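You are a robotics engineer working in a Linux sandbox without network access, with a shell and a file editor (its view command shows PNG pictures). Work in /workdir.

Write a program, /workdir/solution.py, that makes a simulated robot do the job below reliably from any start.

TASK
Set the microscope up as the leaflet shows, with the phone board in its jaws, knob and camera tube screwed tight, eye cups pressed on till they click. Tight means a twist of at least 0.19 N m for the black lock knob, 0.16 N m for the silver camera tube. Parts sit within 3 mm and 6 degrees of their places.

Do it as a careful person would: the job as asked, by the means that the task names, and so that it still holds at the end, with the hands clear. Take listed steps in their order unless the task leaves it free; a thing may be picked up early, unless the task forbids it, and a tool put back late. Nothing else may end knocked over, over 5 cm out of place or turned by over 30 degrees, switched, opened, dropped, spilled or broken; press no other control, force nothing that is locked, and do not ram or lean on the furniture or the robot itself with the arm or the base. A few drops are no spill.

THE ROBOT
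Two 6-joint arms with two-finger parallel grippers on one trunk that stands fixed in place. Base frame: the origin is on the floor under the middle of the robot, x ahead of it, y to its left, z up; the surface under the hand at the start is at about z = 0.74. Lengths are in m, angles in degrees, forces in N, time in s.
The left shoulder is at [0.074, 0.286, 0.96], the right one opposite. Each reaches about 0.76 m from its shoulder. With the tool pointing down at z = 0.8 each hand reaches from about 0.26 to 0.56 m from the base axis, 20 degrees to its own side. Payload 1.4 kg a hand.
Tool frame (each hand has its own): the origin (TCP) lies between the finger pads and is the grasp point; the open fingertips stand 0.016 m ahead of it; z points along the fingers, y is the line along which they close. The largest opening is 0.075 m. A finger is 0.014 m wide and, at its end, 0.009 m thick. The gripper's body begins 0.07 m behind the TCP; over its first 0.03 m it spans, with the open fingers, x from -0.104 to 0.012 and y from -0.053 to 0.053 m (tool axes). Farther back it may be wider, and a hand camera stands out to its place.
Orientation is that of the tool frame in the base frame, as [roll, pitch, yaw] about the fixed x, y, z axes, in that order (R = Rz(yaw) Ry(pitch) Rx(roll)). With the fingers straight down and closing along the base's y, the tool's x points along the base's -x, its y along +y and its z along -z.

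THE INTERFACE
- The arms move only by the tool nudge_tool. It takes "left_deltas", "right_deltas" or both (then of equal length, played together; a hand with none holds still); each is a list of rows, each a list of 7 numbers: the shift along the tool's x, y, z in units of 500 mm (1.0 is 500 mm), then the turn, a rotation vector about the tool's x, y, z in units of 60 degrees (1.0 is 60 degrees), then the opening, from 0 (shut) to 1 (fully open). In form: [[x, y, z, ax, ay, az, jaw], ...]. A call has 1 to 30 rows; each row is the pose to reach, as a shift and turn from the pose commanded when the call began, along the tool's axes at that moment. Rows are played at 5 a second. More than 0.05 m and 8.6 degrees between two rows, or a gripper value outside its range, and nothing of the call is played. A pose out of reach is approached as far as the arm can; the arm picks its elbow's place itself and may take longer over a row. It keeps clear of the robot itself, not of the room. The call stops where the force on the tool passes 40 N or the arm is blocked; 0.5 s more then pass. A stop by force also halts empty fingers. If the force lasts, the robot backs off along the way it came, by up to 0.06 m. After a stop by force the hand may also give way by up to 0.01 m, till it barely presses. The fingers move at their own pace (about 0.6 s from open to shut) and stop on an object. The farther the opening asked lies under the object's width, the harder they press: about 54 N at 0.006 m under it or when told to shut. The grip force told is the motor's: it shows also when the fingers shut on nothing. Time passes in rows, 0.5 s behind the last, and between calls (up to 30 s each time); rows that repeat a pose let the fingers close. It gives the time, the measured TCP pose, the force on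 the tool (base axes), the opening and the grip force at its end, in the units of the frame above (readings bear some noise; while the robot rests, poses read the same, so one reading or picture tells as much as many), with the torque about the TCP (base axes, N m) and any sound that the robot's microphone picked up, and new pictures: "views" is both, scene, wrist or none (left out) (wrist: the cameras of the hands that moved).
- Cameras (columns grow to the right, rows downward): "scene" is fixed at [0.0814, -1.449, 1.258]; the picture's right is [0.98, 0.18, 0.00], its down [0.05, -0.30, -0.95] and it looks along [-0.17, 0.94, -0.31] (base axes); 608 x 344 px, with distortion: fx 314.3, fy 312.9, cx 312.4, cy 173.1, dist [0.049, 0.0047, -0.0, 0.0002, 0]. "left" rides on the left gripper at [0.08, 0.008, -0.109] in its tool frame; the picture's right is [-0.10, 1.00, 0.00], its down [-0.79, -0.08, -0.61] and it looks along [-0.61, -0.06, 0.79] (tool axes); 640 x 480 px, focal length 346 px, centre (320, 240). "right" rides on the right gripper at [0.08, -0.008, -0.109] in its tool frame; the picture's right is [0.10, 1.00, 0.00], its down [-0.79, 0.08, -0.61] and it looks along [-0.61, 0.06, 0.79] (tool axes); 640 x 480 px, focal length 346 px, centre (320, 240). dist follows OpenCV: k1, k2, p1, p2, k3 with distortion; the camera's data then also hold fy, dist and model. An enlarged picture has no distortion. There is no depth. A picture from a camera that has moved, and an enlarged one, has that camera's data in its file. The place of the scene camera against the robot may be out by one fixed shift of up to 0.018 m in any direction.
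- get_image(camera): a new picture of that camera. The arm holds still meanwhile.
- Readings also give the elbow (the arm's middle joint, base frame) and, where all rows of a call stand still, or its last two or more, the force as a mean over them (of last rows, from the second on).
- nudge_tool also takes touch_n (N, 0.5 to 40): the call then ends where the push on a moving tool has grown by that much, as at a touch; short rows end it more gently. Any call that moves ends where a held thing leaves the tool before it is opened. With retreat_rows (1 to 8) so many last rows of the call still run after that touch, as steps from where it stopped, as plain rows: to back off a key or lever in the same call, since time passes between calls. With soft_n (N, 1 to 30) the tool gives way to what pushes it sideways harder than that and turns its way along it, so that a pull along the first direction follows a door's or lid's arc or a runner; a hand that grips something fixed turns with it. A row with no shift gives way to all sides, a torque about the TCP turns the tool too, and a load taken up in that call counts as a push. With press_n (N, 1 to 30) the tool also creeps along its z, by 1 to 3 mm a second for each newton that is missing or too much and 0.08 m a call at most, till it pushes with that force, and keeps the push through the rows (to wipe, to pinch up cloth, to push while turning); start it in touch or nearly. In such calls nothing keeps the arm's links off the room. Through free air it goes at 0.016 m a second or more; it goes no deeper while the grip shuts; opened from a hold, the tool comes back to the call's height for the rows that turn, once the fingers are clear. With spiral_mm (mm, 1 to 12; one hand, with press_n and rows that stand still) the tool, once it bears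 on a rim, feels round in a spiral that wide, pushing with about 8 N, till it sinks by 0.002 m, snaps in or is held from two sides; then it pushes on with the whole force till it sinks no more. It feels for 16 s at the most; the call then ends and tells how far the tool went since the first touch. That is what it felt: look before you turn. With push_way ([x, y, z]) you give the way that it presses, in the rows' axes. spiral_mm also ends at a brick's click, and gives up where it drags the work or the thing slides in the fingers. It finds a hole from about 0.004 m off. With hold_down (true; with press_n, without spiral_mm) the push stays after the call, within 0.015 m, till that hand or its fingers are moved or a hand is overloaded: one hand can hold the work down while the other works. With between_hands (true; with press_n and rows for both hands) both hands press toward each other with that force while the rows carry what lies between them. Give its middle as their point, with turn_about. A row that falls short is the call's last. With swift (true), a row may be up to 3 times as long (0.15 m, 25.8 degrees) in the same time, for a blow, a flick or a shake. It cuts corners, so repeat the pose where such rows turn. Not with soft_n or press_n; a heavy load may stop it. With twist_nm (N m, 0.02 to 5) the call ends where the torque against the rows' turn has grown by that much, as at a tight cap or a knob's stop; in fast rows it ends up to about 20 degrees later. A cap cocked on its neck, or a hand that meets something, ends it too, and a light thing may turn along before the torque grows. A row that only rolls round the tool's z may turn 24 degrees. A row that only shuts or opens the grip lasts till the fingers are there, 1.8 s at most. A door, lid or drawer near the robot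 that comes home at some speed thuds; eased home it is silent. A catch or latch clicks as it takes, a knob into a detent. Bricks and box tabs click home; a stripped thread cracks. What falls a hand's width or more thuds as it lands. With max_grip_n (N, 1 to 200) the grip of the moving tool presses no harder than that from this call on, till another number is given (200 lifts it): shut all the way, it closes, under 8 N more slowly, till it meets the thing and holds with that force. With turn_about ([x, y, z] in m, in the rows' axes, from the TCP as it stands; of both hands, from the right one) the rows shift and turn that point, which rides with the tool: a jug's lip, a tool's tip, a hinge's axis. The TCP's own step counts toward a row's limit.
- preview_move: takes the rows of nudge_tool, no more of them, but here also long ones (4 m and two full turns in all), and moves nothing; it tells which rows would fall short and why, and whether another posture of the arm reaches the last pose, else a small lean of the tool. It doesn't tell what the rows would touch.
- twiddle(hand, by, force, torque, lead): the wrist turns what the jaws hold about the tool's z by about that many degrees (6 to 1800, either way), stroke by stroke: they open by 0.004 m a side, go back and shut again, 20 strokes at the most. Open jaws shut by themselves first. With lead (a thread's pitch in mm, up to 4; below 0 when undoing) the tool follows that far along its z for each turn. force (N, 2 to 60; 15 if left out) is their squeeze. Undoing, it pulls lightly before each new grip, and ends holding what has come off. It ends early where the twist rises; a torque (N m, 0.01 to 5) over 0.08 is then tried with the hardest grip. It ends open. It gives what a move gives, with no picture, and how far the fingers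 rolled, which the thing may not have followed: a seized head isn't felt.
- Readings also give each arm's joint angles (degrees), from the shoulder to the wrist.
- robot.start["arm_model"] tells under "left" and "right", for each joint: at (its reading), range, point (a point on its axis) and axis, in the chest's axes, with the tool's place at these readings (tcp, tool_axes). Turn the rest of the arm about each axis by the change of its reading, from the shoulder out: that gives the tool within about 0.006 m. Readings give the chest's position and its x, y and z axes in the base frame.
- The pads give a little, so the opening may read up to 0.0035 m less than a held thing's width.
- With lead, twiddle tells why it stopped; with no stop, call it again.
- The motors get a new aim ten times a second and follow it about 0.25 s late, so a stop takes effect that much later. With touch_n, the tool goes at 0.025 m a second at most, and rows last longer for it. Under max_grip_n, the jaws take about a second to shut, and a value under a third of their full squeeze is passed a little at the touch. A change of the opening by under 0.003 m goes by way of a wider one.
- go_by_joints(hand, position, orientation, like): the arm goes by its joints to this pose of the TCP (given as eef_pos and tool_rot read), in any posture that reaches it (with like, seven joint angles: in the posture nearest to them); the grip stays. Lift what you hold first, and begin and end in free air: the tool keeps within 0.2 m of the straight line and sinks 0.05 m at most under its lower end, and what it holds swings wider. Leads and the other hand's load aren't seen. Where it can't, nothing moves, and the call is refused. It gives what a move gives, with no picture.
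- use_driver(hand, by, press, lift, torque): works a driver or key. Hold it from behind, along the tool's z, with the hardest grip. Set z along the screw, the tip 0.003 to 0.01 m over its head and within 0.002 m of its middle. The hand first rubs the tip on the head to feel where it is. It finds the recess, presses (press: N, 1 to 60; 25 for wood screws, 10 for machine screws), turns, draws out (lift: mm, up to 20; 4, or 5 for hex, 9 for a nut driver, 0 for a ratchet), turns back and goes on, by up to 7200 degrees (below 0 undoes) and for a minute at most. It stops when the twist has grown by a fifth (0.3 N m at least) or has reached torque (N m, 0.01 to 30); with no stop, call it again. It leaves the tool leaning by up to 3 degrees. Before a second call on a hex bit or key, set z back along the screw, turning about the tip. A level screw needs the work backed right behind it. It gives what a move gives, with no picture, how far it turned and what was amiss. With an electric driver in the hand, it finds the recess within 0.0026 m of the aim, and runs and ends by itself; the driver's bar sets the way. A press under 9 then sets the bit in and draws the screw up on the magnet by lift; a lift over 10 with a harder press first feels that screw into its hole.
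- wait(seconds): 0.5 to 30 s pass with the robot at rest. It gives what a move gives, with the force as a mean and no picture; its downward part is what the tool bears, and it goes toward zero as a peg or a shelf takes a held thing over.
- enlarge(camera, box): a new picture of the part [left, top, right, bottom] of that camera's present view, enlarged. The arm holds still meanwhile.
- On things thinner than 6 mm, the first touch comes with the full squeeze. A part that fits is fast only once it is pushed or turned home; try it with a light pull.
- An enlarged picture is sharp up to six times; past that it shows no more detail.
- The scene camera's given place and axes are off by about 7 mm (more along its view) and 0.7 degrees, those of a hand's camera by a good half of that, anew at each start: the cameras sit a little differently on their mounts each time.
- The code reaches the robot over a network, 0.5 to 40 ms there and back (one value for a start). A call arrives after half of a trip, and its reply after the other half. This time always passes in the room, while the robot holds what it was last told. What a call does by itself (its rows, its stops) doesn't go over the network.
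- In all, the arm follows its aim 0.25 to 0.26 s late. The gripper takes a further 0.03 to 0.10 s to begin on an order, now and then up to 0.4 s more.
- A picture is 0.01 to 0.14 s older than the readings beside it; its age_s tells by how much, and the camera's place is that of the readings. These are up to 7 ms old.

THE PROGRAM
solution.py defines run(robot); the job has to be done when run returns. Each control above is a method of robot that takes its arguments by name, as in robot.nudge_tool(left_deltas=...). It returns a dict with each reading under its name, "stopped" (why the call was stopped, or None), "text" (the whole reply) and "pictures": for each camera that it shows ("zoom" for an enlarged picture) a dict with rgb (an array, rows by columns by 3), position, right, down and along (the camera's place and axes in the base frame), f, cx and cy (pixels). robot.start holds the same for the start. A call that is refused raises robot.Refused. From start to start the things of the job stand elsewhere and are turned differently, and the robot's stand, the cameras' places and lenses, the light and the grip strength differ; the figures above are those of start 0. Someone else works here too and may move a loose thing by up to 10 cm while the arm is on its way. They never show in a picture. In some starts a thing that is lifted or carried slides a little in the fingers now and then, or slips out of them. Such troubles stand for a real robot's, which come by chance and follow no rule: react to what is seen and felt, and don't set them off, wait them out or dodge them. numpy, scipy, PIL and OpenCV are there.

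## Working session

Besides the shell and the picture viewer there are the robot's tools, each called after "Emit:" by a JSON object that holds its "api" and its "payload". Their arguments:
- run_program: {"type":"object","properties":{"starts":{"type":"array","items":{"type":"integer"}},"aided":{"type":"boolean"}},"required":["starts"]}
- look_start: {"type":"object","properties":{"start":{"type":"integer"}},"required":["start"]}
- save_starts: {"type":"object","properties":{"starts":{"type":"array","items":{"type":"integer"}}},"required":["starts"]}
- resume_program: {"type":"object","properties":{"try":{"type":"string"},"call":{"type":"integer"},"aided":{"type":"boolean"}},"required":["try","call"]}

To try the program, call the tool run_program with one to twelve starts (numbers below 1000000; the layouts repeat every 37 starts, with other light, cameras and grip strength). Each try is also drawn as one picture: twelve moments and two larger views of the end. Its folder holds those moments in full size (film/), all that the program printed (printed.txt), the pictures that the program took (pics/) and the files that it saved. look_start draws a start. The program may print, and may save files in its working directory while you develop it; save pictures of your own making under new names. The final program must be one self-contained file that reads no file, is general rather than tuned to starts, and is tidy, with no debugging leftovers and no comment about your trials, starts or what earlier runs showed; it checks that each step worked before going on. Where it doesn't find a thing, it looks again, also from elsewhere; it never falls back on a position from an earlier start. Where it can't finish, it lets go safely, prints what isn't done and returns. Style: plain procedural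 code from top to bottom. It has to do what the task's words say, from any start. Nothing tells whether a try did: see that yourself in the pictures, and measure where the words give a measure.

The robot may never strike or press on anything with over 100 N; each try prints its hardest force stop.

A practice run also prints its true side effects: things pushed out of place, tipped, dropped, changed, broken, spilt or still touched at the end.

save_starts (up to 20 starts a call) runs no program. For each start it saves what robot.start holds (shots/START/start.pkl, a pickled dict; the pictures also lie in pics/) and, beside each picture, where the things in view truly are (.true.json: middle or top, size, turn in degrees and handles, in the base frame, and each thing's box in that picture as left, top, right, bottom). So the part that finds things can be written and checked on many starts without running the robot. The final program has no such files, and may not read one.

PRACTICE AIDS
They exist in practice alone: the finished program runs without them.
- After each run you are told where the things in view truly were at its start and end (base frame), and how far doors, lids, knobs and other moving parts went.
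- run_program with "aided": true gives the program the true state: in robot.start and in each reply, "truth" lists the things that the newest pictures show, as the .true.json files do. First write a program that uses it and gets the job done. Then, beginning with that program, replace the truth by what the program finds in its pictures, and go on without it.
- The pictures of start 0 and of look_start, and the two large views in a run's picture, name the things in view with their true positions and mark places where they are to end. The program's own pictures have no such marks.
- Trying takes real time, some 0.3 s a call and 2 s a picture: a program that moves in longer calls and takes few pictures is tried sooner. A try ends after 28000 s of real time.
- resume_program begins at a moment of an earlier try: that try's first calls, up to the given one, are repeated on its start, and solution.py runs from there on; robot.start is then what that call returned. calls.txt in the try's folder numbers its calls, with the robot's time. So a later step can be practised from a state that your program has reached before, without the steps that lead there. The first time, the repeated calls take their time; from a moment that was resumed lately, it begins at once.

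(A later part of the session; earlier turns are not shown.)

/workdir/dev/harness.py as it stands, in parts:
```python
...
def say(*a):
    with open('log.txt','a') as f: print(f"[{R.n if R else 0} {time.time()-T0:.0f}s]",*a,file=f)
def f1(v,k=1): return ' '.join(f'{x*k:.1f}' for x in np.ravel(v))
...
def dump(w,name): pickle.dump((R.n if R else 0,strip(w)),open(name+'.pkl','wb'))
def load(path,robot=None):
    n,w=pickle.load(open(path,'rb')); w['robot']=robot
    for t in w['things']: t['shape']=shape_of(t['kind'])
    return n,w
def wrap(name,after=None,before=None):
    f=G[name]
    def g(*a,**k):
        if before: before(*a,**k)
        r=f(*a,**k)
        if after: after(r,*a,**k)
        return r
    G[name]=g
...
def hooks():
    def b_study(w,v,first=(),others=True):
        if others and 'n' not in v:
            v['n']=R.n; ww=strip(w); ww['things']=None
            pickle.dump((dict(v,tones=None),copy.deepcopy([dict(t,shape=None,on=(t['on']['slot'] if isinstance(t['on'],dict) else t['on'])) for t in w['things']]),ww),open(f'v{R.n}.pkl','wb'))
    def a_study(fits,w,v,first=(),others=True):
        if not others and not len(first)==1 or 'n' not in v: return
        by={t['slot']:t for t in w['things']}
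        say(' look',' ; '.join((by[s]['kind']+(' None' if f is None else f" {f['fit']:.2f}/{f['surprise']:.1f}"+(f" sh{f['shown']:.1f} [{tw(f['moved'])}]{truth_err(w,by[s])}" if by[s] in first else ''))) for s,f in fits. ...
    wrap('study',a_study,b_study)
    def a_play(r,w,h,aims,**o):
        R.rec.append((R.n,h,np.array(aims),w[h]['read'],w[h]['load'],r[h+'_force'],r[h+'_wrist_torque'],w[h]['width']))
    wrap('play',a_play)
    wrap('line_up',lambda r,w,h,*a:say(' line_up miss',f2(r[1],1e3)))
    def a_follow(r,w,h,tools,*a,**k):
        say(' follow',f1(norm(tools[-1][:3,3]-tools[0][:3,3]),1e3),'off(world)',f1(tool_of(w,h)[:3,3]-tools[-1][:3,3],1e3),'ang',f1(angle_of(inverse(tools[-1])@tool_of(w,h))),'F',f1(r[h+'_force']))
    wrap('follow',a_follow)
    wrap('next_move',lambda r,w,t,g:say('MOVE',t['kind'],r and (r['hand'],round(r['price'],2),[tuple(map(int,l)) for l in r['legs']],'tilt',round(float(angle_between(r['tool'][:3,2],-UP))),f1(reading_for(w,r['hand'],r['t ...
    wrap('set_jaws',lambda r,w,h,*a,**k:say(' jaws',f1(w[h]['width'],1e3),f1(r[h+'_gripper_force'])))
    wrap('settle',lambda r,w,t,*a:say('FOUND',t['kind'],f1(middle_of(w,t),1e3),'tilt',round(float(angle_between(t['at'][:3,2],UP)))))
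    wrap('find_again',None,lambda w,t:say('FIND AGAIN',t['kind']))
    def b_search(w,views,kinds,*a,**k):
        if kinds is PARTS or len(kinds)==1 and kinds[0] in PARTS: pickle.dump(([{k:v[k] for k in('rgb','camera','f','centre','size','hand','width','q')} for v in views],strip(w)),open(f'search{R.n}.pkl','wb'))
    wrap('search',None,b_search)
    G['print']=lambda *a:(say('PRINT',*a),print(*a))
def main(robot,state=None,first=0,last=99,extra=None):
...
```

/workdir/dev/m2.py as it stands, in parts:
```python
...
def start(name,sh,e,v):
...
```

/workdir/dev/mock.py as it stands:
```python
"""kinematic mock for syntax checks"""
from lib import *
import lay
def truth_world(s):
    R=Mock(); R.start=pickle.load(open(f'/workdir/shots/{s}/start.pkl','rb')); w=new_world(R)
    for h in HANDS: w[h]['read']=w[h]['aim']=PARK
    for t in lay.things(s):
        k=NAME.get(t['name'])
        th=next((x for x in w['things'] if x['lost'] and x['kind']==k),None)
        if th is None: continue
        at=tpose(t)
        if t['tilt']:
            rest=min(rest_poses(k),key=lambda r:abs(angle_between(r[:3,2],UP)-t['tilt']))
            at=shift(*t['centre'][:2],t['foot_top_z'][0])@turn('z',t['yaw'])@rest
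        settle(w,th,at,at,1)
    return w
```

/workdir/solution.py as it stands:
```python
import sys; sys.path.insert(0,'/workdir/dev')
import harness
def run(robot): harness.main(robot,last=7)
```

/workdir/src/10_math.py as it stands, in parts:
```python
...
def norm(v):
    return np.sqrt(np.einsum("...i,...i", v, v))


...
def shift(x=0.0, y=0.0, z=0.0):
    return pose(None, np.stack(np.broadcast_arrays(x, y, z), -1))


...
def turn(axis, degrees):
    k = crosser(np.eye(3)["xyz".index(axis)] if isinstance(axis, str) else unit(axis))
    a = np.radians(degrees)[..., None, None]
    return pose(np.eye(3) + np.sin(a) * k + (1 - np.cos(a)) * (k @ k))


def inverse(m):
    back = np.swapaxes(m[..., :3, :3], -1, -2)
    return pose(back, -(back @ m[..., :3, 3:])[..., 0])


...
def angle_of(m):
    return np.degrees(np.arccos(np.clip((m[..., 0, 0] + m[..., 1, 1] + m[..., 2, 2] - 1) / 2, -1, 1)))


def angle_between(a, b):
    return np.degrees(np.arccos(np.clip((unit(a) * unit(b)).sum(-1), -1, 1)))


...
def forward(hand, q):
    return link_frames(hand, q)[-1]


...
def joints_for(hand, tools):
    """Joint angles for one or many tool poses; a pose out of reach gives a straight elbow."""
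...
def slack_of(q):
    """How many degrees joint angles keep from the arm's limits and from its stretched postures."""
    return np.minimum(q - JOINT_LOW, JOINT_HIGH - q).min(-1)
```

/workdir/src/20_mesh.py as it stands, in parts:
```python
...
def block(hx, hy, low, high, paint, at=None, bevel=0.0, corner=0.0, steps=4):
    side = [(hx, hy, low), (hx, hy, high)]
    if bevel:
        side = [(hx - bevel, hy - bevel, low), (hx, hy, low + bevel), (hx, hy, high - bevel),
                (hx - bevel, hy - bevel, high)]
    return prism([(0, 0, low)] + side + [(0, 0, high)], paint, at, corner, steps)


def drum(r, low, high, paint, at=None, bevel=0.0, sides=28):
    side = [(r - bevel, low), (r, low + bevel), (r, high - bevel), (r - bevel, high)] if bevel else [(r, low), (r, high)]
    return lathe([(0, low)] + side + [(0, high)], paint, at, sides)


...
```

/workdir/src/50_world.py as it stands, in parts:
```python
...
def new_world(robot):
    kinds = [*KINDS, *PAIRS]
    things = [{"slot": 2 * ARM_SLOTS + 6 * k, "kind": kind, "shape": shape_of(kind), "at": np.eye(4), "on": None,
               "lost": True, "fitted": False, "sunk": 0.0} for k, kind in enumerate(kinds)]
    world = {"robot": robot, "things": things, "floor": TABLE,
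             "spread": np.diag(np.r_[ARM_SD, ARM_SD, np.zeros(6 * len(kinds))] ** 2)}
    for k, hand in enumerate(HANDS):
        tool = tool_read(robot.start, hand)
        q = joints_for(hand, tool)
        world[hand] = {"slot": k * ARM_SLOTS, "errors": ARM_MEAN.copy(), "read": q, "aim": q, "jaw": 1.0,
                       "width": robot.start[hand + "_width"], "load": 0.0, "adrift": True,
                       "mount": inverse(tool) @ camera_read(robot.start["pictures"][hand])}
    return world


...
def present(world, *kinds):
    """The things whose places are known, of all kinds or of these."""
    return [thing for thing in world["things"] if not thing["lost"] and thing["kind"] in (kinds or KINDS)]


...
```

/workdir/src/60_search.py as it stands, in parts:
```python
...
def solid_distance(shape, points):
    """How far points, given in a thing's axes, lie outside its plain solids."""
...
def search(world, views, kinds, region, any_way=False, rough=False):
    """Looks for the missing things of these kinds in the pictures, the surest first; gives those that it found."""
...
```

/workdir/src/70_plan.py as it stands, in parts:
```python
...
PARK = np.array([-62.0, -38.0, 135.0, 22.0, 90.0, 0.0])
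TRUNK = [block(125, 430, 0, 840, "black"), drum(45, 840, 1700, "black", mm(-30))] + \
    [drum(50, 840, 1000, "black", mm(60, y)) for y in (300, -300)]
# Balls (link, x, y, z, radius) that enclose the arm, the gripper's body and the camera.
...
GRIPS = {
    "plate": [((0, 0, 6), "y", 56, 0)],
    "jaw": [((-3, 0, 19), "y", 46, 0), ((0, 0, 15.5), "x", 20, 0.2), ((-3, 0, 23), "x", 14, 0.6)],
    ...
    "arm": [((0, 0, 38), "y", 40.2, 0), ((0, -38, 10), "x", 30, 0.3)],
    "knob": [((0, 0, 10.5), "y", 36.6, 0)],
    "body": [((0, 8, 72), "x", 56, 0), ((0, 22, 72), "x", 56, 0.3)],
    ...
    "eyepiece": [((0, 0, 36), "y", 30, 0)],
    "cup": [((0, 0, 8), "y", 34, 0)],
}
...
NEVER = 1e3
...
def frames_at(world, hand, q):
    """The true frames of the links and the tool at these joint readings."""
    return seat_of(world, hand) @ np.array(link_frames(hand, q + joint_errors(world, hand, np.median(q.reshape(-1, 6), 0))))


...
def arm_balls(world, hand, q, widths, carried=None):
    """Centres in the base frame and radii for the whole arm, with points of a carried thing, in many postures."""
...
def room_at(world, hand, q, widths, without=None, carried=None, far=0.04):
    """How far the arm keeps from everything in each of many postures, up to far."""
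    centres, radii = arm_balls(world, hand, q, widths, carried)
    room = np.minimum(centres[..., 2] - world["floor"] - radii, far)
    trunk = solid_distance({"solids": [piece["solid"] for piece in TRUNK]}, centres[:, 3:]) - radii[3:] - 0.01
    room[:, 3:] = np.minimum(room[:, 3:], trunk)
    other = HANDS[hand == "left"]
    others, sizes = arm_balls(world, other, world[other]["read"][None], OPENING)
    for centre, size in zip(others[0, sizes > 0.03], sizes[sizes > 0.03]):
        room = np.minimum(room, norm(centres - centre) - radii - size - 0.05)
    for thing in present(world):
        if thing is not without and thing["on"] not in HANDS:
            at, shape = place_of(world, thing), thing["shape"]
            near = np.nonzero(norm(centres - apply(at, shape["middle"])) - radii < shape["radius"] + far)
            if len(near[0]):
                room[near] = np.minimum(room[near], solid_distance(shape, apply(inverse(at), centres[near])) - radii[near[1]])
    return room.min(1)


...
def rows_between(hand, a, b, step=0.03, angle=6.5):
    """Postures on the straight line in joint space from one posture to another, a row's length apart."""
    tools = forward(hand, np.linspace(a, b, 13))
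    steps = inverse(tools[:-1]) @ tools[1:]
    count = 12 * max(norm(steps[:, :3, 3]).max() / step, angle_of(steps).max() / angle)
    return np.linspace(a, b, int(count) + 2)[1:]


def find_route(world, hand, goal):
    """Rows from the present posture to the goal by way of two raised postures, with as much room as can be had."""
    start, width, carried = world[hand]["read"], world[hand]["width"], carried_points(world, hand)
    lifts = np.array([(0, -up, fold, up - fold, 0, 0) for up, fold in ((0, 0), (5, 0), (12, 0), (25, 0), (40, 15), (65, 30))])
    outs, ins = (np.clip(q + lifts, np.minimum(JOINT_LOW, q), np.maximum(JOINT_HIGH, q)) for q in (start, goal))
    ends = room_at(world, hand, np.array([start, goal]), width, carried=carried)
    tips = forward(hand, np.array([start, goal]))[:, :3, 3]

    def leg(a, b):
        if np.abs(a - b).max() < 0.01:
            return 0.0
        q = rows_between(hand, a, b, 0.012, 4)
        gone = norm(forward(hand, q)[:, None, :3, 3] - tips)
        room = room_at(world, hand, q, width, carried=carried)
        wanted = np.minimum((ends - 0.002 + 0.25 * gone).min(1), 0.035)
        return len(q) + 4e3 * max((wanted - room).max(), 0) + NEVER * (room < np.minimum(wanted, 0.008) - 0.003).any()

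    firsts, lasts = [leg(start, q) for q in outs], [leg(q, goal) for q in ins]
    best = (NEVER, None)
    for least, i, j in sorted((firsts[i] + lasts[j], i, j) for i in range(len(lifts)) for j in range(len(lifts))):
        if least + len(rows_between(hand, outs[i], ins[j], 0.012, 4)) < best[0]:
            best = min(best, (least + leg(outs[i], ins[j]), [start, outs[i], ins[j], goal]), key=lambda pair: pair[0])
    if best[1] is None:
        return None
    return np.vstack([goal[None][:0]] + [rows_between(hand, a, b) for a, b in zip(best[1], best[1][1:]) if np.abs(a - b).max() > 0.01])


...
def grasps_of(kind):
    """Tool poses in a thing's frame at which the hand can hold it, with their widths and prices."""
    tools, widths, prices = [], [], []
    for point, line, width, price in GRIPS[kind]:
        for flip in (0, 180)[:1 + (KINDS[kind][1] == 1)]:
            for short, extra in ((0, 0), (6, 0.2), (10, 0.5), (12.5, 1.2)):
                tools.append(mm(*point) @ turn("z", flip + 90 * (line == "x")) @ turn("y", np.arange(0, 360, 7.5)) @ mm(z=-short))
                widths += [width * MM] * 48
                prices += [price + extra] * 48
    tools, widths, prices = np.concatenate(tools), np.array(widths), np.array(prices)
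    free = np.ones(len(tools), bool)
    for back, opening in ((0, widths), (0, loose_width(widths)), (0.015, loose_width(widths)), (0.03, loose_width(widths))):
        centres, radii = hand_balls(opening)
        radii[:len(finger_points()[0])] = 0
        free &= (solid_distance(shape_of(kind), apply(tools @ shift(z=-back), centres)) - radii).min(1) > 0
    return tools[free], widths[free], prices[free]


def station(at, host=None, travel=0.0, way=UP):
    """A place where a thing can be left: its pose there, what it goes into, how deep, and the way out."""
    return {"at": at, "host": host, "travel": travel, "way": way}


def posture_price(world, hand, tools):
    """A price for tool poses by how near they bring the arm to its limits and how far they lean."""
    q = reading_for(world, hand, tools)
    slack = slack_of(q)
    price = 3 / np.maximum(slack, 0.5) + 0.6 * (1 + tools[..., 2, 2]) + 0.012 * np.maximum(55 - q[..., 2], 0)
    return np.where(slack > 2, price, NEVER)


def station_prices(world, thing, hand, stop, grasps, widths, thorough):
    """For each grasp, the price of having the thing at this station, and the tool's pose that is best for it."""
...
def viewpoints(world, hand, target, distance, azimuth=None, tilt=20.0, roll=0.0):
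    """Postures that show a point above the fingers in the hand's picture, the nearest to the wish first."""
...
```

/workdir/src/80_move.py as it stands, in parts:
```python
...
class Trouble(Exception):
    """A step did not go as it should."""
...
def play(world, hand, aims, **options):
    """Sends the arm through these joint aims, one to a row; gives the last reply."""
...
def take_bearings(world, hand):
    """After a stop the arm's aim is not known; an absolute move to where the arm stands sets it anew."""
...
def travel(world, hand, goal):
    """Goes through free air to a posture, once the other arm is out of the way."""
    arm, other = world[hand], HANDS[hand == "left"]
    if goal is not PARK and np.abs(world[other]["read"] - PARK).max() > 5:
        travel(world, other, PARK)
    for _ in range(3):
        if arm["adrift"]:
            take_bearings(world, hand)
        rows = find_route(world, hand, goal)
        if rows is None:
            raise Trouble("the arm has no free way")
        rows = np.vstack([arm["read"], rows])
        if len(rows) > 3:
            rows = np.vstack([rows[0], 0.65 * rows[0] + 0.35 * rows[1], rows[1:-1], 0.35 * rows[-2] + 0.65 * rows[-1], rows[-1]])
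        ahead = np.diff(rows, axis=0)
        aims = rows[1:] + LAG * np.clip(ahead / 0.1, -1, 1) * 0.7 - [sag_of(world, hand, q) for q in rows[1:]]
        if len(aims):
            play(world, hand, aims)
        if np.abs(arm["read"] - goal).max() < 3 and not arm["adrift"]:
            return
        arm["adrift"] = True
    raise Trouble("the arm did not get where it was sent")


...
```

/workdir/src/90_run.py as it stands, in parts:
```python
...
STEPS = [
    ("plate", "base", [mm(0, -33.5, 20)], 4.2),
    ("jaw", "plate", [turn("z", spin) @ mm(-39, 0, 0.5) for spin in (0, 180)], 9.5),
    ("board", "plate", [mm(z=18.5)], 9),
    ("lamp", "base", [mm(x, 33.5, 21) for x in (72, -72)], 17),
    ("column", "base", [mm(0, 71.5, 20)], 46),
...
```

```bash
cd /workdir
python - <<'E'
import sys; sys.path.insert(0,'/workdir/dev')
from mock import *
w=truth_world(0)
th=present(w,'lamp')[0]; print(th['at'])
g,wd,pr=grasps_of('lamp')
base=present(w,'base')[0]
def show(name,st):
  for h in HANDS:
    for thor in(False,True):
        p,t=station_prices(w,th,h,st,g,wd,thor); ok=p<NEVER
        z=g[:,:3,2]; y=g[:,:3,1]
        ly=ok&(abs(y[:,1])>.5); 
        print(name,h,thor,ok.sum(),'closing y: ',sorted({(int(round(np.degrees(np.arctan2(a[0],-a[2])))),int(np.sign(b[1]))) for a,b in zip(z[ly],y[ly])}))
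show('pick',station(th['at']))
show('goal',station(base['at']@mm(72,33.5,21),base,.017))
E
```

```text
[[ 0.      0.9994 -0.0349  0.525 ]
 [-0.      0.0349  0.9994  0.2099]
 [ 1.      0.      0.      0.749 ]
 [ 0.      0.      0.      1.    ]]
pick left False 179 closing y:  [(-135, -1), (-128, -1), (-128, 1), (-120, -1), (-120, 1), (-113, -1), (-113, 1), (-105, -1), (-105, 1), (-98, -1), (-97, 1), (-90, -1), (-90, 1), (-83, -1), (-83, 1), (-75, -1), (-75, 1), (-68, -1), (-68, 1), (-60, 1), (-52, 1), (-45, 1), (-38, 1), (-30, 1), (-22, 1)]
pick left True 46 closing y:  [(-128, -1), (-120, -1), (-120, 1), (-113, -1), (-113, 1), (-105, -1), (-105, 1), (-98, -1), (-97, 1), (-90, -1), (-90, 1), (-83, -1), (-83, 1), (-75, 1), (-68, 1), (-60, 1), (-52, 1), (-45, 1)]
pick right False 114 closing y:  []
pick right True 0 closing y:  []
goal left False 89 closing y:  [(68, 1), (75, 1), (83, 1), (90, 1), (98, 1)]
goal left True 5 closing y:  []
goal right False 173 closing y:  [(-68, -1), (-68, 1), (-60, 1), (-52, 1), (-45, 1), (-38, 1), (-30, 1), (-22, 1), (22, -1), (30, -1), (38, -1), (45, -1)]
goal right True 68 closing y:  []
```

Emit:
{"api": "run_program", "payload": {"starts": [0,2], "aided": true}}

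```text
start 0: the program ran to its end; ended at 134 s after 146 calls; force stops 0; side effects: none; picture: runs/013_start0/film.png
truly, at the start (base frame, m): microscope base middle [0.422, -0.122, 0.773], turned -92.0 degrees; white stage plate middle [0.222, -0.313, 0.745], turned -73.0 degrees; spot lamp middle [0.511, 0.251, 0.749], turned -88.0 degrees; brown board jaw middle [0.248, -0.186, 0.753], turned 45.0 degrees; spot lamp middle [0.33, 0.323, 0.749], turned 129.0 degrees; green phone board middle [0.334, -0.42, 0.754], turned -118.0 degrees; square column middle [0.181, 0.217, 0.817], turned -151.0 degrees; black spacer sleeve middle [0.46, -0.279, 0.764], turned -47.0 degrees; blue focus arm middle [0.487, -0.45, 0.765], turned -154.0 degrees; binocular body middle [0.359, -0.29, 0.802], turned -90.0 degrees; eyepiece middle [0.498, 0.338, 0.766], turned -73.0 degrees; eyepiece middle [0.283, -0.017, 0.766], turned -175.0 degrees; red eyepiece camera middle [0.527, 0.024, 0.768], turned 121.0 degrees; black lock knob middle [0.225, -0.098, 0.749], turned 159.0 degrees; rubber eye cup middle [0.608, 0.078, 0.747], turned 1.0 degrees; rubber eye cup middle [0.556, 0.092, 0.747], turned 7.0 degrees
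truly, at the end (base frame, m): microscope base middle [0.422, -0.122, 0.773], turned -92.0 degrees; white stage plate middle [0.222, -0.313, 0.745], turned -73.0 degrees; spot lamp middle [0.511, 0.251, 0.749], turned -88.0 degrees; brown board jaw middle [0.248, -0.186, 0.753], turned 45.0 degrees; spot lamp middle [0.33, 0.323, 0.749], turned 129.0 degrees; green phone board middle [0.334, -0.42, 0.754], turned -118.0 degrees; square column middle [0.181, 0.217, 0.817], turned -151.0 degrees; black spacer sleeve middle [0.46, -0.279, 0.764], turned -47.0 degrees; blue focus arm middle [0.487, -0.45, 0.765], turned -154.0 degrees; binocular body middle [0.359, -0.29, 0.802], turned -90.0 degrees; eyepiece middle [0.498, 0.338, 0.766], turned -73.0 degrees; eyepiece middle [0.283, -0.017, 0.766], turned -175.0 degrees; red eyepiece camera middle [0.527, 0.024, 0.768], turned 121.0 degrees; black lock knob middle [0.225, -0.098, 0.749], turned 159.0 degrees; rubber eye cup middle [0.608, 0.078, 0.747], turned 1.0 degrees; rubber eye cup middle [0.556, 0.092, 0.747], turned 7.0 degrees

    places = likely_places(views, kind, region, step)
  File "/workdir/src/60_search.py", line 140, in likely_places
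    worth *= worth >= np.sort(worth, 0)[-min(2, len(views))]
                      ~~~~~~~~~~~~~~~~~^^^^^^^^^^^^^^^^^^^^^
IndexError: index 0 is out of bounds for axis 0 with size 0

start 2: the program ran to its end; ended at 79 s after 35 calls; force stops 0; side effects: none; picture: runs/013_start2/film.png
truly, at the start (base frame, m): microscope base middle [0.329, -0.06, 0.773], turned -89.0 degrees; white stage plate middle [0.253, -0.302, 0.745], turned -82.0 degrees; brown board jaw middle [0.275, 0.428, 0.753], turned -88.0 degrees; spot lamp middle [0.517, 0.141, 0.749], turned 64.0 degrees; brown board jaw middle [0.5, -0.012, 0.753], turned 176.0 degrees; spot lamp middle [0.613, 0.25, 0.749], turned -90.0 degrees; green phone board middle [0.278, -0.457, 0.754], turned -95.0 degrees; square column middle [0.554, 0.327, 0.817], turned -69.0 degrees; black spacer sleeve middle [0.628, -0.408, 0.764], turned 68.0 degrees; blue focus arm middle [0.437, -0.448, 0.765], turned -91.0 degrees; binocular body middle [0.401, -0.315, 0.802], turned 53.0 degrees; eyepiece middle [0.59, 0.019, 0.766], turned 22.0 degrees; eyepiece middle [0.574, -0.096, 0.766], turned 102.0 degrees; red eyepiece camera middle [0.524, 0.048, 0.768], turned -7.0 degrees; black lock knob middle [0.539, -0.233, 0.749], turned 39.0 degrees; rubber eye cup middle [0.495, 0.425, 0.747], turned -98.0 degrees
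truly, at the end (base frame, m): microscope base middle [0.329, -0.06, 0.773], turned -89.0 degrees; white stage plate middle [0.253, -0.302, 0.745], turned -82.0 degrees; spot lamp middle [0.517, 0.141, 0.749], turned 64.0 degrees; brown board jaw middle [0.5, -0.012, 0.753], turned 176.0 degrees; spot lamp middle [0.613, 0.25, 0.749], turned -90.0 degrees; green phone board middle [0.278, -0.457, 0.754], turned -95.0 degrees; square column middle [0.554, 0.327, 0.817], turned -69.0 degrees; black spacer sleeve middle [0.628, -0.408, 0.764], turned 68.0 degrees; blue focus arm middle [0.437, -0.448, 0.765], turned -91.0 degrees; binocular body middle [0.401, -0.315, 0.802], turned 53.0 degrees; eyepiece middle [0.59, 0.019, 0.766], turned 22.0 degrees; eyepiece middle [0.574, -0.096, 0.766], turned 102.0 degrees; red eyepiece camera middle [0.524, 0.048, 0.768], turned -7.0 degrees; black lock knob middle [0.539, -0.233, 0.749], turned 39.0 degrees; rubber eye cup middle [0.495, 0.425, 0.747], turned -98.0 degrees; board stand middle [0.278, -0.457, 0.746], turned -95.0 degrees
Trying again: no way was found to bring the plate to its place.
Trying again: no way was found to bring the plate to its place.
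Trying again: no way was found to bring the plate to its place.
Trying again: no way was found to bring the plate to its place.
Trying again: no way was found to bring the plate to its place.
Trying again: no way was found to bring the plate to its place.
st_kind, poses), depth * MM)
    ~~~^^^^^^^^^^^^^^^^^^^^^^^^^^^^^^^^^^^^^^^^^^^^^^^^^^^^^^^^^^^^^^^^^^^^^
  File "/workdir/src/85_work.py", line 229, in fit
    raise Trouble(f"no way was found to bring the {thing['kind']} to its place")
lib.Trouble: no way was found to bring the plate to its place
```

```bash
cd /workdir && cut -c1-200 runs/013_start0/log.txt | head -40; echo; cut -c1-200 runs/013_start2/log.txt | head -30
```

```text
[146 176s] Traceback (most recent call last):
  File "/workdir/dev/harness.py", line 79, in main
    w=new_world(R); G['survey'](w); dump(w,'s0'); say('STATE s0 missing',[t['kind'] for t in w['things'] if t['lost']])
                    ~~~~~~~~~~~^^^
  File "/workdir/src/85_work.py", line 30, in survey
    if not search(world, views, ["base"], BENCH, rough=True):
           ~~~~~~^^^^^^^^^^^^^^^^^^^^^^^^^^^^^^^^^^^^^^^^^^^
  File "/workdir/dev/harness.py", line 39, in g
    r=f(*a,**k)
  File "/workdir/src/60_search.py", line 267, in search
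    for guess in candidates(world, views, kind, region, rests, 4 + 4 * (len(rests) > 2), 1 if rough else 3):
                 ~~~~~~~~~~^^^^^^^^^^^^^^^^^^^^^^^^^^^^^^^^^^^^^^^^^^^^^^^^^^^^^^^^^^^^^^^^^^^^^^^^^^^^^^^^
  File "/workdir/src/60_search.py", line 170, in candidates
    places = likely_places(views, kind, region, step)
  File "/workdir/src/60_search.py", line 140, in likely_places
    worth *= worth >= np.sort(worth, 0)[-min(2, len(views))]
                      ~~~~~~~~~~~~~~~~~^^^^^^^^^^^^^^^^^^^^^
IndexError: index 0 is out of bounds for axis 0 with size 0


[28 68s] FOUND base 329.7 -53.6 773.0 tilt 0
[35 93s] FOUND tray 367.5 165.7 750.5 tilt 0
[35 107s] FOUND plate 245.1 -302.1 745.0 tilt 0
[35 107s] FOUND arm 426.5 -452.1 765.0 tilt 0
[35 107s] FOUND body 397.4 -320.6 802.0 tilt 0
[35 119s] FOUND carton 790.9 387.3 825.0 tilt 0
[35 119s] FOUND box 472.6 587.5 775.5 tilt 0
[35 119s] FOUND leaflet 728.9 -50.4 867.6 tilt 0
[35 157s] FOUND knob 530.9 -237.6 749.5 tilt 0
[35 157s] FOUND sleeve 621.8 -418.4 764.0 tilt 0
[35 157s] FOUND jaw 279.9 428.5 754.0 tilt 1
[35 157s] FOUND cup 501.9 419.3 747.5 tilt 0
[35 157s] FOUND tube 304.6 335.2 757.0 tilt 0
[35 157s] FOUND cup 452.0 320.3 747.5 tilt 0
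[35 157s] FOUND camera 522.7 43.2 768.0 tilt 0
[35 157s] FOUND column 556.1 320.5 816.5 tilt 0
[35 157s] FOUND lamp 614.6 240.8 748.8 tilt 90
[35 157s] FOUND jaw 499.1 -16.4 753.0 tilt 1
[35 157s] FOUND board 265.9 -460.4 754.0 tilt 0
[35 157s] FOUND lamp 517.0 135.1 749.5 tilt 90
[35 157s] FOUND eyepiece 586.7 11.8 766.0 tilt 0
[35 157s] FOUND eyepiece 570.2 -104.2 766.0 tilt 0
[35 165s] STATE s0 missing []
[35 167s] MOVE plate None
[35 167s] PRINT Trying again: no way was found to bring the plate to its place.
[35 168s] MOVE plate None
[35 168s] PRINT Trying again: no way was found to bring the plate to its place.
[35 170s] MOVE plate None
[35 170s] PRINT Trying again: no way was found to bring the plate to its place.
[35 171s] MOVE plate None
```

```bash
cd /workdir && python - <<'E'
import sys; sys.path.insert(0,'/workdir/dev')
from harness import *
rec=pickle.load(open('runs/013_start0/rec.pkl','rb'))
for r in rec[:4]: print(r[0],r[1],len(r[2]),f1(r[2][0]),'->',f1(r[2][-1]),'read',f1(r[3]))
rec=pickle.load(open('runs/013_start2/rec.pkl','rb'))
for r in rec[:6]: print(r[0],r[1],len(r[2]),f1(r[2][-1]),'aim-read',f1(r[2][-1]-r[3]))
n,w=load('runs/013_start2/s0.pkl')
for h in HANDS: print(f1(np.degrees(w[h]['errors'][:12])),f1(w[h]['errors'][18:21],1e3),f1(w[h]['errors'][24:27],1e3),f1(np.degrees(w[h]['errors'][27:])))
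th=present(w,'plate')[0]; base=present(w,'base')[0]
g,wd,pr=grasps_of('plate')
for name,st in(('pick',station(th['at'])),('goal',station(base['at']@mm(0,-33.5,20),base,.0042))):
  for h in HANDS:
    for thor in(False,True):
        p,t=station_prices(w,th,h,st,g,wd,thor); ok=p<NEVER
        print(name,h,thor,[(int(k//48),round(angle_between(g[k,:3,2],-UP))*int(np.sign(g[k,0,2]))) for k in np.flatnonzero(ok)][-14:])
E
head -5 runs/013_start0/calls.txt | cut -c1-250
```

```text
2 left 24 43.0 16.4 88.5 72.9 90.5 43.1 -> -62.2 -38.8 135.6 21.4 90.0 -0.5 read -61.6 -38.2 134.3 23.0 90.5 0.4
4 right 11 -1.5 -48.0 160.4 30.1 90.5 -15.9 -> -25.8 6.4 99.2 83.0 94.4 -20.2 read -0.4 -50.7 163.5 27.3 89.9 -15.1
6 right 11 -1.6 -47.7 160.4 30.0 90.6 -15.8 -> -25.8 6.4 99.2 83.0 94.4 -20.2 read -0.6 -50.7 163.5 27.3 89.8 -15.2
8 right 11 -1.7 -47.7 160.4 30.0 90.6 -15.8 -> -25.8 6.4 99.2 83.0 94.4 -20.2 read -0.6 -50.7 163.5 27.3 89.9 -15.2
2 left 16 -62.2 -38.8 135.6 21.4 89.9 0.5 aim-read -0.1 -0.8 1.3 -1.8 -0.1 1.0
4 right 12 -25.7 4.8 100.4 83.0 94.3 -20.1 aim-read -0.4 -0.9 0.4 1.0 0.6 -0.9
5 right 2 -25.7 4.8 100.4 83.0 94.3 -20.1 aim-read -0.4 -0.8 0.4 0.8 0.6 -0.5
6 right 6 -20.8 15.9 76.5 81.0 87.2 -14.8 aim-read 0.2 1.5 -2.1 0.4 -1.0 0.6
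7 right 2 -20.8 15.9 76.5 81.0 87.2 -14.8 aim-read 0.2 1.4 -2.0 0.4 -0.9 0.4
8 right 7 -16.1 37.5 49.4 76.1 84.9 -9.6 aim-read 0.3 0.8 -0.4 -0.7 -0.7 0.7
0.6 0.2 -0.1 -1.0 -1.7 -0.6 0.0 0.1 0.1 0.7 1.2 1.0 -1.0 3.2 7.3 -3.3 4.8 2.3 0.0 -1.1 0.0
-2.1 0.4 -0.9 3.5 -3.8 1.1 0.0 0.1 0.1 0.6 1.3 1.0 1.3 0.7 -0.4 0.7 -4.9 -2.1 -0.5 -1.0 0.0
pick left False [(2, 75), (2, 68), (2, 60), (2, 52), (2, 45), (2, 38), (3, 90), (3, 83), (3, 75), (3, 68), (3, 60), (3, 52), (3, 45), (3, 38)]
pick left True []
pick right False [(3, 7), (3, 0), (3, -7), (3, -15), (3, -23), (3, -30), (3, -38), (3, -45), (3, -52), (3, -60), (3, -68), (3, -75), (3, -83), (3, -90)]
pick right True [(3, 0)]
goal left False [(2, -7), (2, -15), (3, 75), (3, 68), (3, 60), (3, 52), (3, 45), (3, 38), (3, 30), (3, 23), (3, 15), (3, 7), (3, 0), (3, -7)]
goal left True [(3, 0)]
goal right False [(3, 60), (3, 52), (3, 45), (3, 38), (3, 30), (3, 23), (3, 15), (3, 7), (3, 0), (3, -7), (3, -15), (3, -23), (3, -30), (3, -38)]
goal right True []
1 1.0 s go_by_joints
2 6.7 s nudge_tool
3 7.4 s go_by_joints
4 8.4 s nudge_tool
5 9.1 s go_by_joints
```

```bash
cd /workdir && python - <<'E'
s=open('src/70_plan.py').read()
s=s.replace('((0, 0), (6, 0.2), (10, 0.5), (12.5, 1.2))','((0, 0), (5, 0.15), (9, 0.4), (11.5, 0.7), (13.5, 1.2))')
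s=s.replace('"plate": [((0, 0, 6), "y", 56, 0)]','"plate": [((0, 0, 8), "y", 56, 0)]').replace('"cup": [((0, 0, 8)','"cup": [((0, 0, 11)').replace('"knob": [((0, 0, 10.5)','"knob": [((0, 0, 13)')
open('src/70_plan.py','w').write(s)
s=open('dev/harness.py').read()
s=s.replace("    wrap('play',a_play)","""        if np.abs(w[h]['read']-aims[-1]).max()>6: say('FAR',f1(aims[-1]-w[h]['read']),r['text'][:500].replace('\\n','|'))
    wrap('play',a_play)""")
open('dev/harness.py','w').write(s)
E
cat > solution.py <<'E'
import sys; sys.path.insert(0,'/workdir/dev')
import harness
from harness import *
def run(robot):
    if abs(robot.start['right_eef_pos'][0]-.247)<.001:
        w=new_world(robot); take_bearings(w,'right')
        w['floor']=TABLE+.17; w['left']['read']=PARK
        q=viewpoints(w,'right',np.array([.25,-.42,.74]),.42,0.,10)[0]
        rows=find_route(w,'right',q); print(np.round(rows[:3]))
        steps = inverse(forward('right', w['right']["aim"])) @ forward('right', rows)
        rows = np.c_[steps[:, :3, 3] / 0.5, Rotation.from_matrix(steps[:, :3, :3]).as_rotvec(degrees=True) / 60,np.ones(len(steps))]
        print(robot.preview_move(right_deltas=rows.tolist())['text'][:600])
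        print(robot.nudge_tool(right_deltas=rows.tolist())['text'][:1200])
E
```

```text
(no output)
```

Emit:
{"api": "run_program", "payload": {"starts": [0], "aided": true}}

```text
start 0: the program ran to its end; ended at 2 s after 3 calls; force stops 0; side effects: none; picture: runs/014_start0/film.png
truly, at the start (base frame, m): microscope base middle [0.422, -0.122, 0.773], turned -92.0 degrees; white stage plate middle [0.222, -0.313, 0.745], turned -73.0 degrees; spot lamp middle [0.511, 0.251, 0.749], turned -88.0 degrees; brown board jaw middle [0.248, -0.186, 0.753], turned 45.0 degrees; spot lamp middle [0.33, 0.323, 0.749], turned 129.0 degrees; green phone board middle [0.334, -0.42, 0.754], turned -118.0 degrees; square column middle [0.181, 0.217, 0.817], turned -151.0 degrees; black spacer sleeve middle [0.46, -0.279, 0.764], turned -47.0 degrees; blue focus arm middle [0.487, -0.45, 0.765], turned -154.0 degrees; binocular body middle [0.359, -0.29, 0.802], turned -90.0 degrees; eyepiece middle [0.498, 0.338, 0.766], turned -73.0 degrees; eyepiece middle [0.283, -0.017, 0.766], turned -175.0 degrees; red eyepiece camera middle [0.527, 0.024, 0.768], turned 121.0 degrees; black lock knob middle [0.225, -0.098, 0.749], turned 159.0 degrees; rubber eye cup middle [0.608, 0.078, 0.747], turned 1.0 degrees; rubber eye cup middle [0.556, 0.092, 0.747], turned 7.0 degrees
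truly, at the end (base frame, m): microscope base middle [0.422, -0.122, 0.773], turned -92.0 degrees; white stage plate middle [0.222, -0.313, 0.745], turned -73.0 degrees; spot lamp middle [0.511, 0.251, 0.749], turned -88.0 degrees; brown board jaw middle [0.248, -0.186, 0.753], turned 45.0 degrees; spot lamp middle [0.33, 0.323, 0.749], turned 129.0 degrees; green phone board middle [0.334, -0.42, 0.754], turned -118.0 degrees; square column middle [0.181, 0.217, 0.817], turned -151.0 degrees; black spacer sleeve middle [0.46, -0.279, 0.764], turned -47.0 degrees; blue focus arm middle [0.487, -0.45, 0.765], turned -154.0 degrees; binocular body middle [0.359, -0.29, 0.802], turned -90.0 degrees; eyepiece middle [0.498, 0.338, 0.766], turned -73.0 degrees; eyepiece middle [0.283, -0.017, 0.766], turned -175.0 degrees; red eyepiece camera middle [0.527, 0.024, 0.768], turned 121.0 degrees; black lock knob middle [0.225, -0.098, 0.749], turned 159.0 degrees; rubber eye cup middle [0.608, 0.078, 0.747], turned 1.0 degrees; rubber eye cup middle [0.556, 0.092, 0.747], turned 7.0 degrees
[[ -3. -45. 156.  33.  90. -16.]
 [ -6. -38. 149.  40.  91. -16.]
 [ -9. -32. 142.  46.  91. -17.]]
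right hand would fall short: row 1, 2, 3, 4, 5, 6, 7, 8, 9 (row 1: the arm would meet the robot's body; short by 0.017 m and 6.0 degrees; another posture of the arm reaches the last pose)
clock: 2.1
left_eef_pos: [0.2692, 0.0506, 0.9639]
left_tool_rot: [179.9, 0.7, 179.4]
left_force: [1.1, -0.5, -0.6]
left_wrist_torque: [0.0, 0.03, 0.02]
left_width: 0.0749
left_gripper_force: 0.0
left_joint angles: [44.9, 17.9, 0.0, 87.3, 74.3, 90.6, 44.3]
left_elbow: [0.1312, 0.23, 1.2108]
right_eef_pos: [0.2464, -0.3124, 0.8763]
right_tool_rot: [-167.8, 38.3, -161.0]
right_force: [-1.0, 0.0, -1.1]
right_wrist_torque: [0.0, -0.01, -0.02]
right_width: 0.0752
right_gripper_force: 0.0
right_joint angles: [-0.4, -50.8, 0.0, 163.5, 27.4, 89.9, -15.1]
right_elbow: [-0.1245, -0.3004, 1.1303]
right hand out of reach, approached as far as the arm can: row 1 (row 1: the arm would meet the robot's body; short by 0.017 m and 6.0 degrees)
right joints allow a turn about the tool's z of: [0.0, -70.0]
chest position: [-0.0, 0.0001, 0.9599]
chest axes: [[1.0, 0.0, 0.0], [0.0, 1.0, 0.0], [0.0, 0.0, 1.0]]
```

```bash
cd /workdir && cat > solution.py <<'E'
import sys; sys.path.insert(0,'/workdir/dev')
import harness
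from harness import *
def run(robot):
    w=new_world(robot); take_bearings(w,'left'); play(w,'left',rows_between('left',w['left']['read'],PARK))
    h='right'; q0=np.array([0,15,90,50,90,0.]); M=forward(h,q0)
    robot.go_by_joints(hand=h,position=M[:3,3].tolist(),like=np.insert(q0,2,0).tolist(),orientation=Rotation.from_matrix(M[:3,:3]).as_euler('xyz',degrees=True).tolist())
    rng=np.random.default_rng(0); out=[]
    while len(out)<260:
        T=shift(rng.uniform(.12,.3),rng.uniform(-.6,.25),rng.uniform(.75,1.05))@turn('z',rng.uniform(-180,180))@turn('y',180-rng.uniform(0,60))@turn('z',rng.uniform(-180,180))
        q=joints_for(h,T)
        if slack_of(q)<0: continue
        Q=np.linspace(q0,q,31)[1:]
        steps=inverse(M)@forward(h,Q)
        if angle_of(steps).max()>170: continue
        rows=np.c_[steps[:,:3,3]/.5,Rotation.from_matrix(steps[:,:3,:3]).as_rotvec(degrees=True)/60,np.ones(30)]
        out.append((Q,robot.preview_move(right_deltas=rows.tolist())['text']))
    pickle.dump(out,open('prev.pkl','wb'))
E
```

```text
(no output)
```

Emit:
{"api": "run_program", "payload": {"starts": [0]}}

```text
start 0: the program ran to its end; ended at 11 s after 263 calls; force stops 0; side effects: none; picture: runs/015_start0/film.png
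truly, at the start (base frame, m): microscope base middle [0.422, -0.122, 0.773], turned -92.0 degrees; white stage plate middle [0.222, -0.313, 0.745], turned -73.0 degrees; spot lamp middle [0.511, 0.251, 0.749], turned -88.0 degrees; brown board jaw middle [0.248, -0.186, 0.753], turned 45.0 degrees; spot lamp middle [0.33, 0.323, 0.749], turned 129.0 degrees; green phone board middle [0.334, -0.42, 0.754], turned -118.0 degrees; square column middle [0.181, 0.217, 0.817], turned -151.0 degrees; black spacer sleeve middle [0.46, -0.279, 0.764], turned -47.0 degrees; blue focus arm middle [0.487, -0.45, 0.765], turned -154.0 degrees; binocular body middle [0.359, -0.29, 0.802], turned -90.0 degrees; eyepiece middle [0.498, 0.338, 0.766], turned -73.0 degrees; eyepiece middle [0.283, -0.017, 0.766], turned -175.0 degrees; red eyepiece camera middle [0.527, 0.024, 0.768], turned 121.0 degrees; black lock knob middle [0.225, -0.098, 0.749], turned 159.0 degrees; rubber eye cup middle [0.608, 0.078, 0.747], turned 1.0 degrees; rubber eye cup middle [0.556, 0.092, 0.747], turned 7.0 degrees
truly, at the end (base frame, m): microscope base middle [0.422, -0.122, 0.773], turned -92.0 degrees; white stage plate middle [0.222, -0.313, 0.745], turned -73.0 degrees; brown board jaw middle [0.28, 0.381, 0.753], turned -1.0 degrees; spot lamp middle [0.511, 0.251, 0.749], turned -88.0 degrees; brown board jaw middle [0.248, -0.186, 0.753], turned 45.0 degrees; spot lamp middle [0.33, 0.323, 0.749], turned 129.0 degrees; green phone board middle [0.334, -0.42, 0.754], turned -118.0 degrees; square column middle [0.181, 0.217, 0.817], turned -151.0 degrees; black spacer sleeve middle [0.46, -0.279, 0.764], turned -47.0 degrees; blue focus arm middle [0.487, -0.45, 0.765], turned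 -154.0 degrees; binocular body middle [0.359, -0.29, 0.802], turned -90.0 degrees; eyepiece middle [0.498, 0.338, 0.766], turned -73.0 degrees; eyepiece middle [0.283, -0.017, 0.766], turned -175.0 degrees; red eyepiece camera middle [0.527, 0.024, 0.768], turned 121.0 degrees; black lock knob middle [0.225, -0.098, 0.749], turned 159.0 degrees; rubber eye cup middle [0.608, 0.078, 0.747], turned 1.0 degrees
```

```bash
cd /workdir && cat > tmp/t3.py <<'E'
import sys,re; sys.path.insert(0,'/workdir/dev')
from mock import *
from harness import f1
out=pickle.load(open('runs/015_start0/prev.pkl','rb'))
w=truth_world(0)
for h in HANDS: w[h]['errors'][:]=0
from collections import Counter
print(Counter(re.sub(r'[\d.,]+ ?','',t)[:110] for Q,t in out).most_common(4))
B=[];F=[]
for Q,t in out:
    m=re.search(r'row (\d+): the arm would meet',t)
    if m: B.append(Q[int(m[1])-1]); F+=list(Q[:int(m[1])-1])
    elif 'short' not in t: F+=list(Q)
B=np.array(B);F=np.array(F); print(len(B),len(F))
def d(Q):
    c,r=arm_balls(w,'right',Q,OPENING); c=c[:,9:]; r=r[9:]
    D=np.array([solid_distance({'solids':[p['solid']]},c)-r for p in TRUNK]); return D,c,r
D,c,r=d(B)
for k in range(len(B))[:22]:
    i,j=np.unravel_index(D[:,k].argmin(),D[:,k].shape); print(i,f1(D[i,k,j],1e3),f1(c[k,j],1e3),f1(r[j],1e3),'q',f1(B[k]))
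for i in range(4):
    a=D.min(2); sel=a.argmin(0)==i
    print(i,sel.sum(),np.sort(a[i][sel]*1e3).round(),'free min',np.sort(d(F)[0][i].min(1)*1e3)[:5].round())
E
python tmp/t3.py
```

```text
[('every row is in reach', 192), ("right hand would fall short: row (row : the arm would meet the robot's body; short by m and degrees; no clear ", 67), ('right hand would fall short: row (row : the arm would meet the other arm; short by m and degrees; no clear pos', 1)]
68 7504
0 3.1 96.6 -403.8 874.1 31.0 q -55.5 10.5 147.2 20.5 72.2 -22.2
0 29.4 153.9 -149.7 856.2 3.7 q 28.0 0.8 152.9 16.3 66.2 83.6
0 37.7 162.7 -71.4 802.6 0.0 q 34.7 40.7 113.2 50.5 55.9 -12.4
0 31.4 100.9 157.3 880.4 9.0 q 87.5 54.9 56.7 81.2 136.8 -34.2
0 12.6 156.1 2.9 870.5 31.0 q 55.8 25.9 120.7 9.3 95.8 51.0
0 28.8 153.8 -143.2 801.4 0.0 q 19.8 39.8 123.3 56.0 67.4 5.9
3 13.6 135.7 -356.7 996.4 31.0 q -72.0 -14.6 140.9 50.7 78.9 21.4
3 -5.9 126.4 -304.8 1018.8 31.0 q 8.7 -16.5 135.3 62.5 132.9 13.2
3 21.6 108.4 -209.5 925.3 31.0 q 45.3 1.8 143.3 36.0 102.8 19.7
3 -10.0 106.3 -258.3 1017.0 31.0 q 66.3 -13.7 139.0 60.4 120.5 0.5
0 26.2 149.2 -429.9 850.3 0.0 q -62.3 12.7 124.8 81.1 95.7 91.7
0 30.5 146.7 114.5 873.0 9.0 q 75.7 26.5 110.4 26.4 119.0 -33.6
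0 32.6 157.6 -413.5 780.8 0.0 q -20.9 24.0 135.8 38.2 107.2 25.8
0 26.1 154.8 51.1 824.9 3.7 q 67.3 55.7 74.2 61.6 83.8 -20.8
0 31.0 140.7 -108.5 876.8 9.0 q 48.2 -2.5 147.6 25.6 92.8 -69.2
0 16.4 125.4 -180.9 856.4 0.0 q 33.8 -19.4 146.9 47.6 63.9 -58.5
0 16.8 63.2 25.5 887.8 31.0 q 69.2 15.2 148.5 -40.6 94.1 70.2
0 24.1 158.1 -276.6 803.4 9.0 q 20.7 24.8 150.0 20.6 119.3 -104.6
0 10.8 163.8 -146.5 855.5 31.0 q 58.0 24.1 131.5 13.9 106.6 4.1
0 42.5 167.5 -405.5 832.3 0.0 q -32.6 14.8 127.9 62.4 115.1 110.6
3 6.7 138.0 -260.0 958.7 31.0 q 50.2 -13.0 143.3 47.4 70.7 -26.2
0 8.7 118.8 -442.2 842.0 3.7 q -49.1 0.9 150.5 22.9 96.1 20.3
0 50 [-7.  3.  4.  9. 10. 11. 13. 16. 17. 17. 18. 21. 23. 24. 25. 25. 26. 26. 26. 27. 28. 28. 29. 29. 30. 31. 31. 31. 32. 32. 32. 32. 33. 33. 33. 33. 34. 34. 34. 34. 35. 35.
 36. 37. 37. 38. 38. 40. 43. 44.] free min [-3.  4.  7.  8. 11.]
1 1 [6.] free min [-5.  4.  7.  7.  8.]
2 0 [] free min [62. 67. 67. 72. 76.]
3 17 [-21. -19. -19. -18. -15. -10.  -6.  -4.   2.   7.   7.  10.  11.  13.  14.  22.  22.] free min [-15. -12. -12. -12. -10.]
```

```bash
cd /workdir && python - <<'E'
s=open('src/70_plan.py').read()
s=s.replace('drum(50, 840, 1000,','drum(60, 840, 1020,').replace('block(125, 430, 0, 840','block(125, 440, 0, 840')
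s=s.replace('''    trunk = solid_distance({"solids": [piece["solid"] for piece in TRUNK]}, centres[:, 3:]) - radii[3:] - 0.01
    room[:, 3:] = np.minimum(room[:, 3:], trunk)
''','''    as_read = centres[:, 7:] + (forward(hand, q) - frames_at(world, hand, q)[6])[:, None, :3, 3]
    trunk = solid_distance({"solids": [piece["solid"] for piece in TRUNK]}, as_read) - np.maximum(radii[7:] + 0.012, 0.037)
    room[:, 7:] = np.minimum(room[:, 7:], np.where(trunk > 0, 3 * trunk, trunk))
''')
s=s.replace("for up, fold in ((0, 0), (5, 0), (12, 0), (25, 0), (40, 15), (65, 30))])","for up, fold in\n                      ((0, 0), (5, 0), (12, 0), (25, 0), (40, 15), (65, 30), (0, -15), (-10, -40))])")
s=s.replace('''    return np.where(slack > 2, price, NEVER)''','''    for failed in world[hand]["failures"]:
        price += 2.5 * np.exp(-(norm(q - failed) / 20) ** 2)
    return np.where(slack > 2, price, NEVER)''')
open('src/70_plan.py','w').write(s)
s=open('src/50_world.py').read()
s=s.replace('"adrift": True,','"adrift": True, "failures": [],')
open('src/50_world.py','w').write(s)
s=open('src/80_move.py').read()
s=s.replace('''        if rows is None:
            raise Trouble("the arm has no free way")
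''','''        if rows is None:
            break
''').replace('''    raise Trouble("the arm did not get where it was sent")''','''    arm["failures"].append(goal)
    raise Trouble("the arm found no free way")''')
open('src/80_move.py','w').write(s)
E
cat > solution.py <<'E'
import sys; sys.path.insert(0,'/workdir/dev')
import harness
def run(robot): harness.main(robot,last=7)
E
python - <<'E'
import sys; sys.path.insert(0,'/workdir/dev')
from harness import *
from mock import truth_world
w=truth_world(0); w['right']['read']=np.array([-0.2, -51.1, 163.5, 27.3, 89.9, -15.1]); w['floor']=.91
q=viewpoints(w,'right',np.array([.25,-.42,.74]),.42,0.,10)[0]
print(np.round(find_route(w,'right',q)[::3])); print(room_at(w,'right',PARK[None],.075),forward('right',PARK)[:3,3])
E
```

```text
[[ -3. -45. 156.  33.  90. -16.]
 [-11. -26. 135.  52.  92. -17.]
 [-20.  -7. 114.  70.  93. -19.]]
[0.04] [ 0.1993 -0.5621  1.0427]
```

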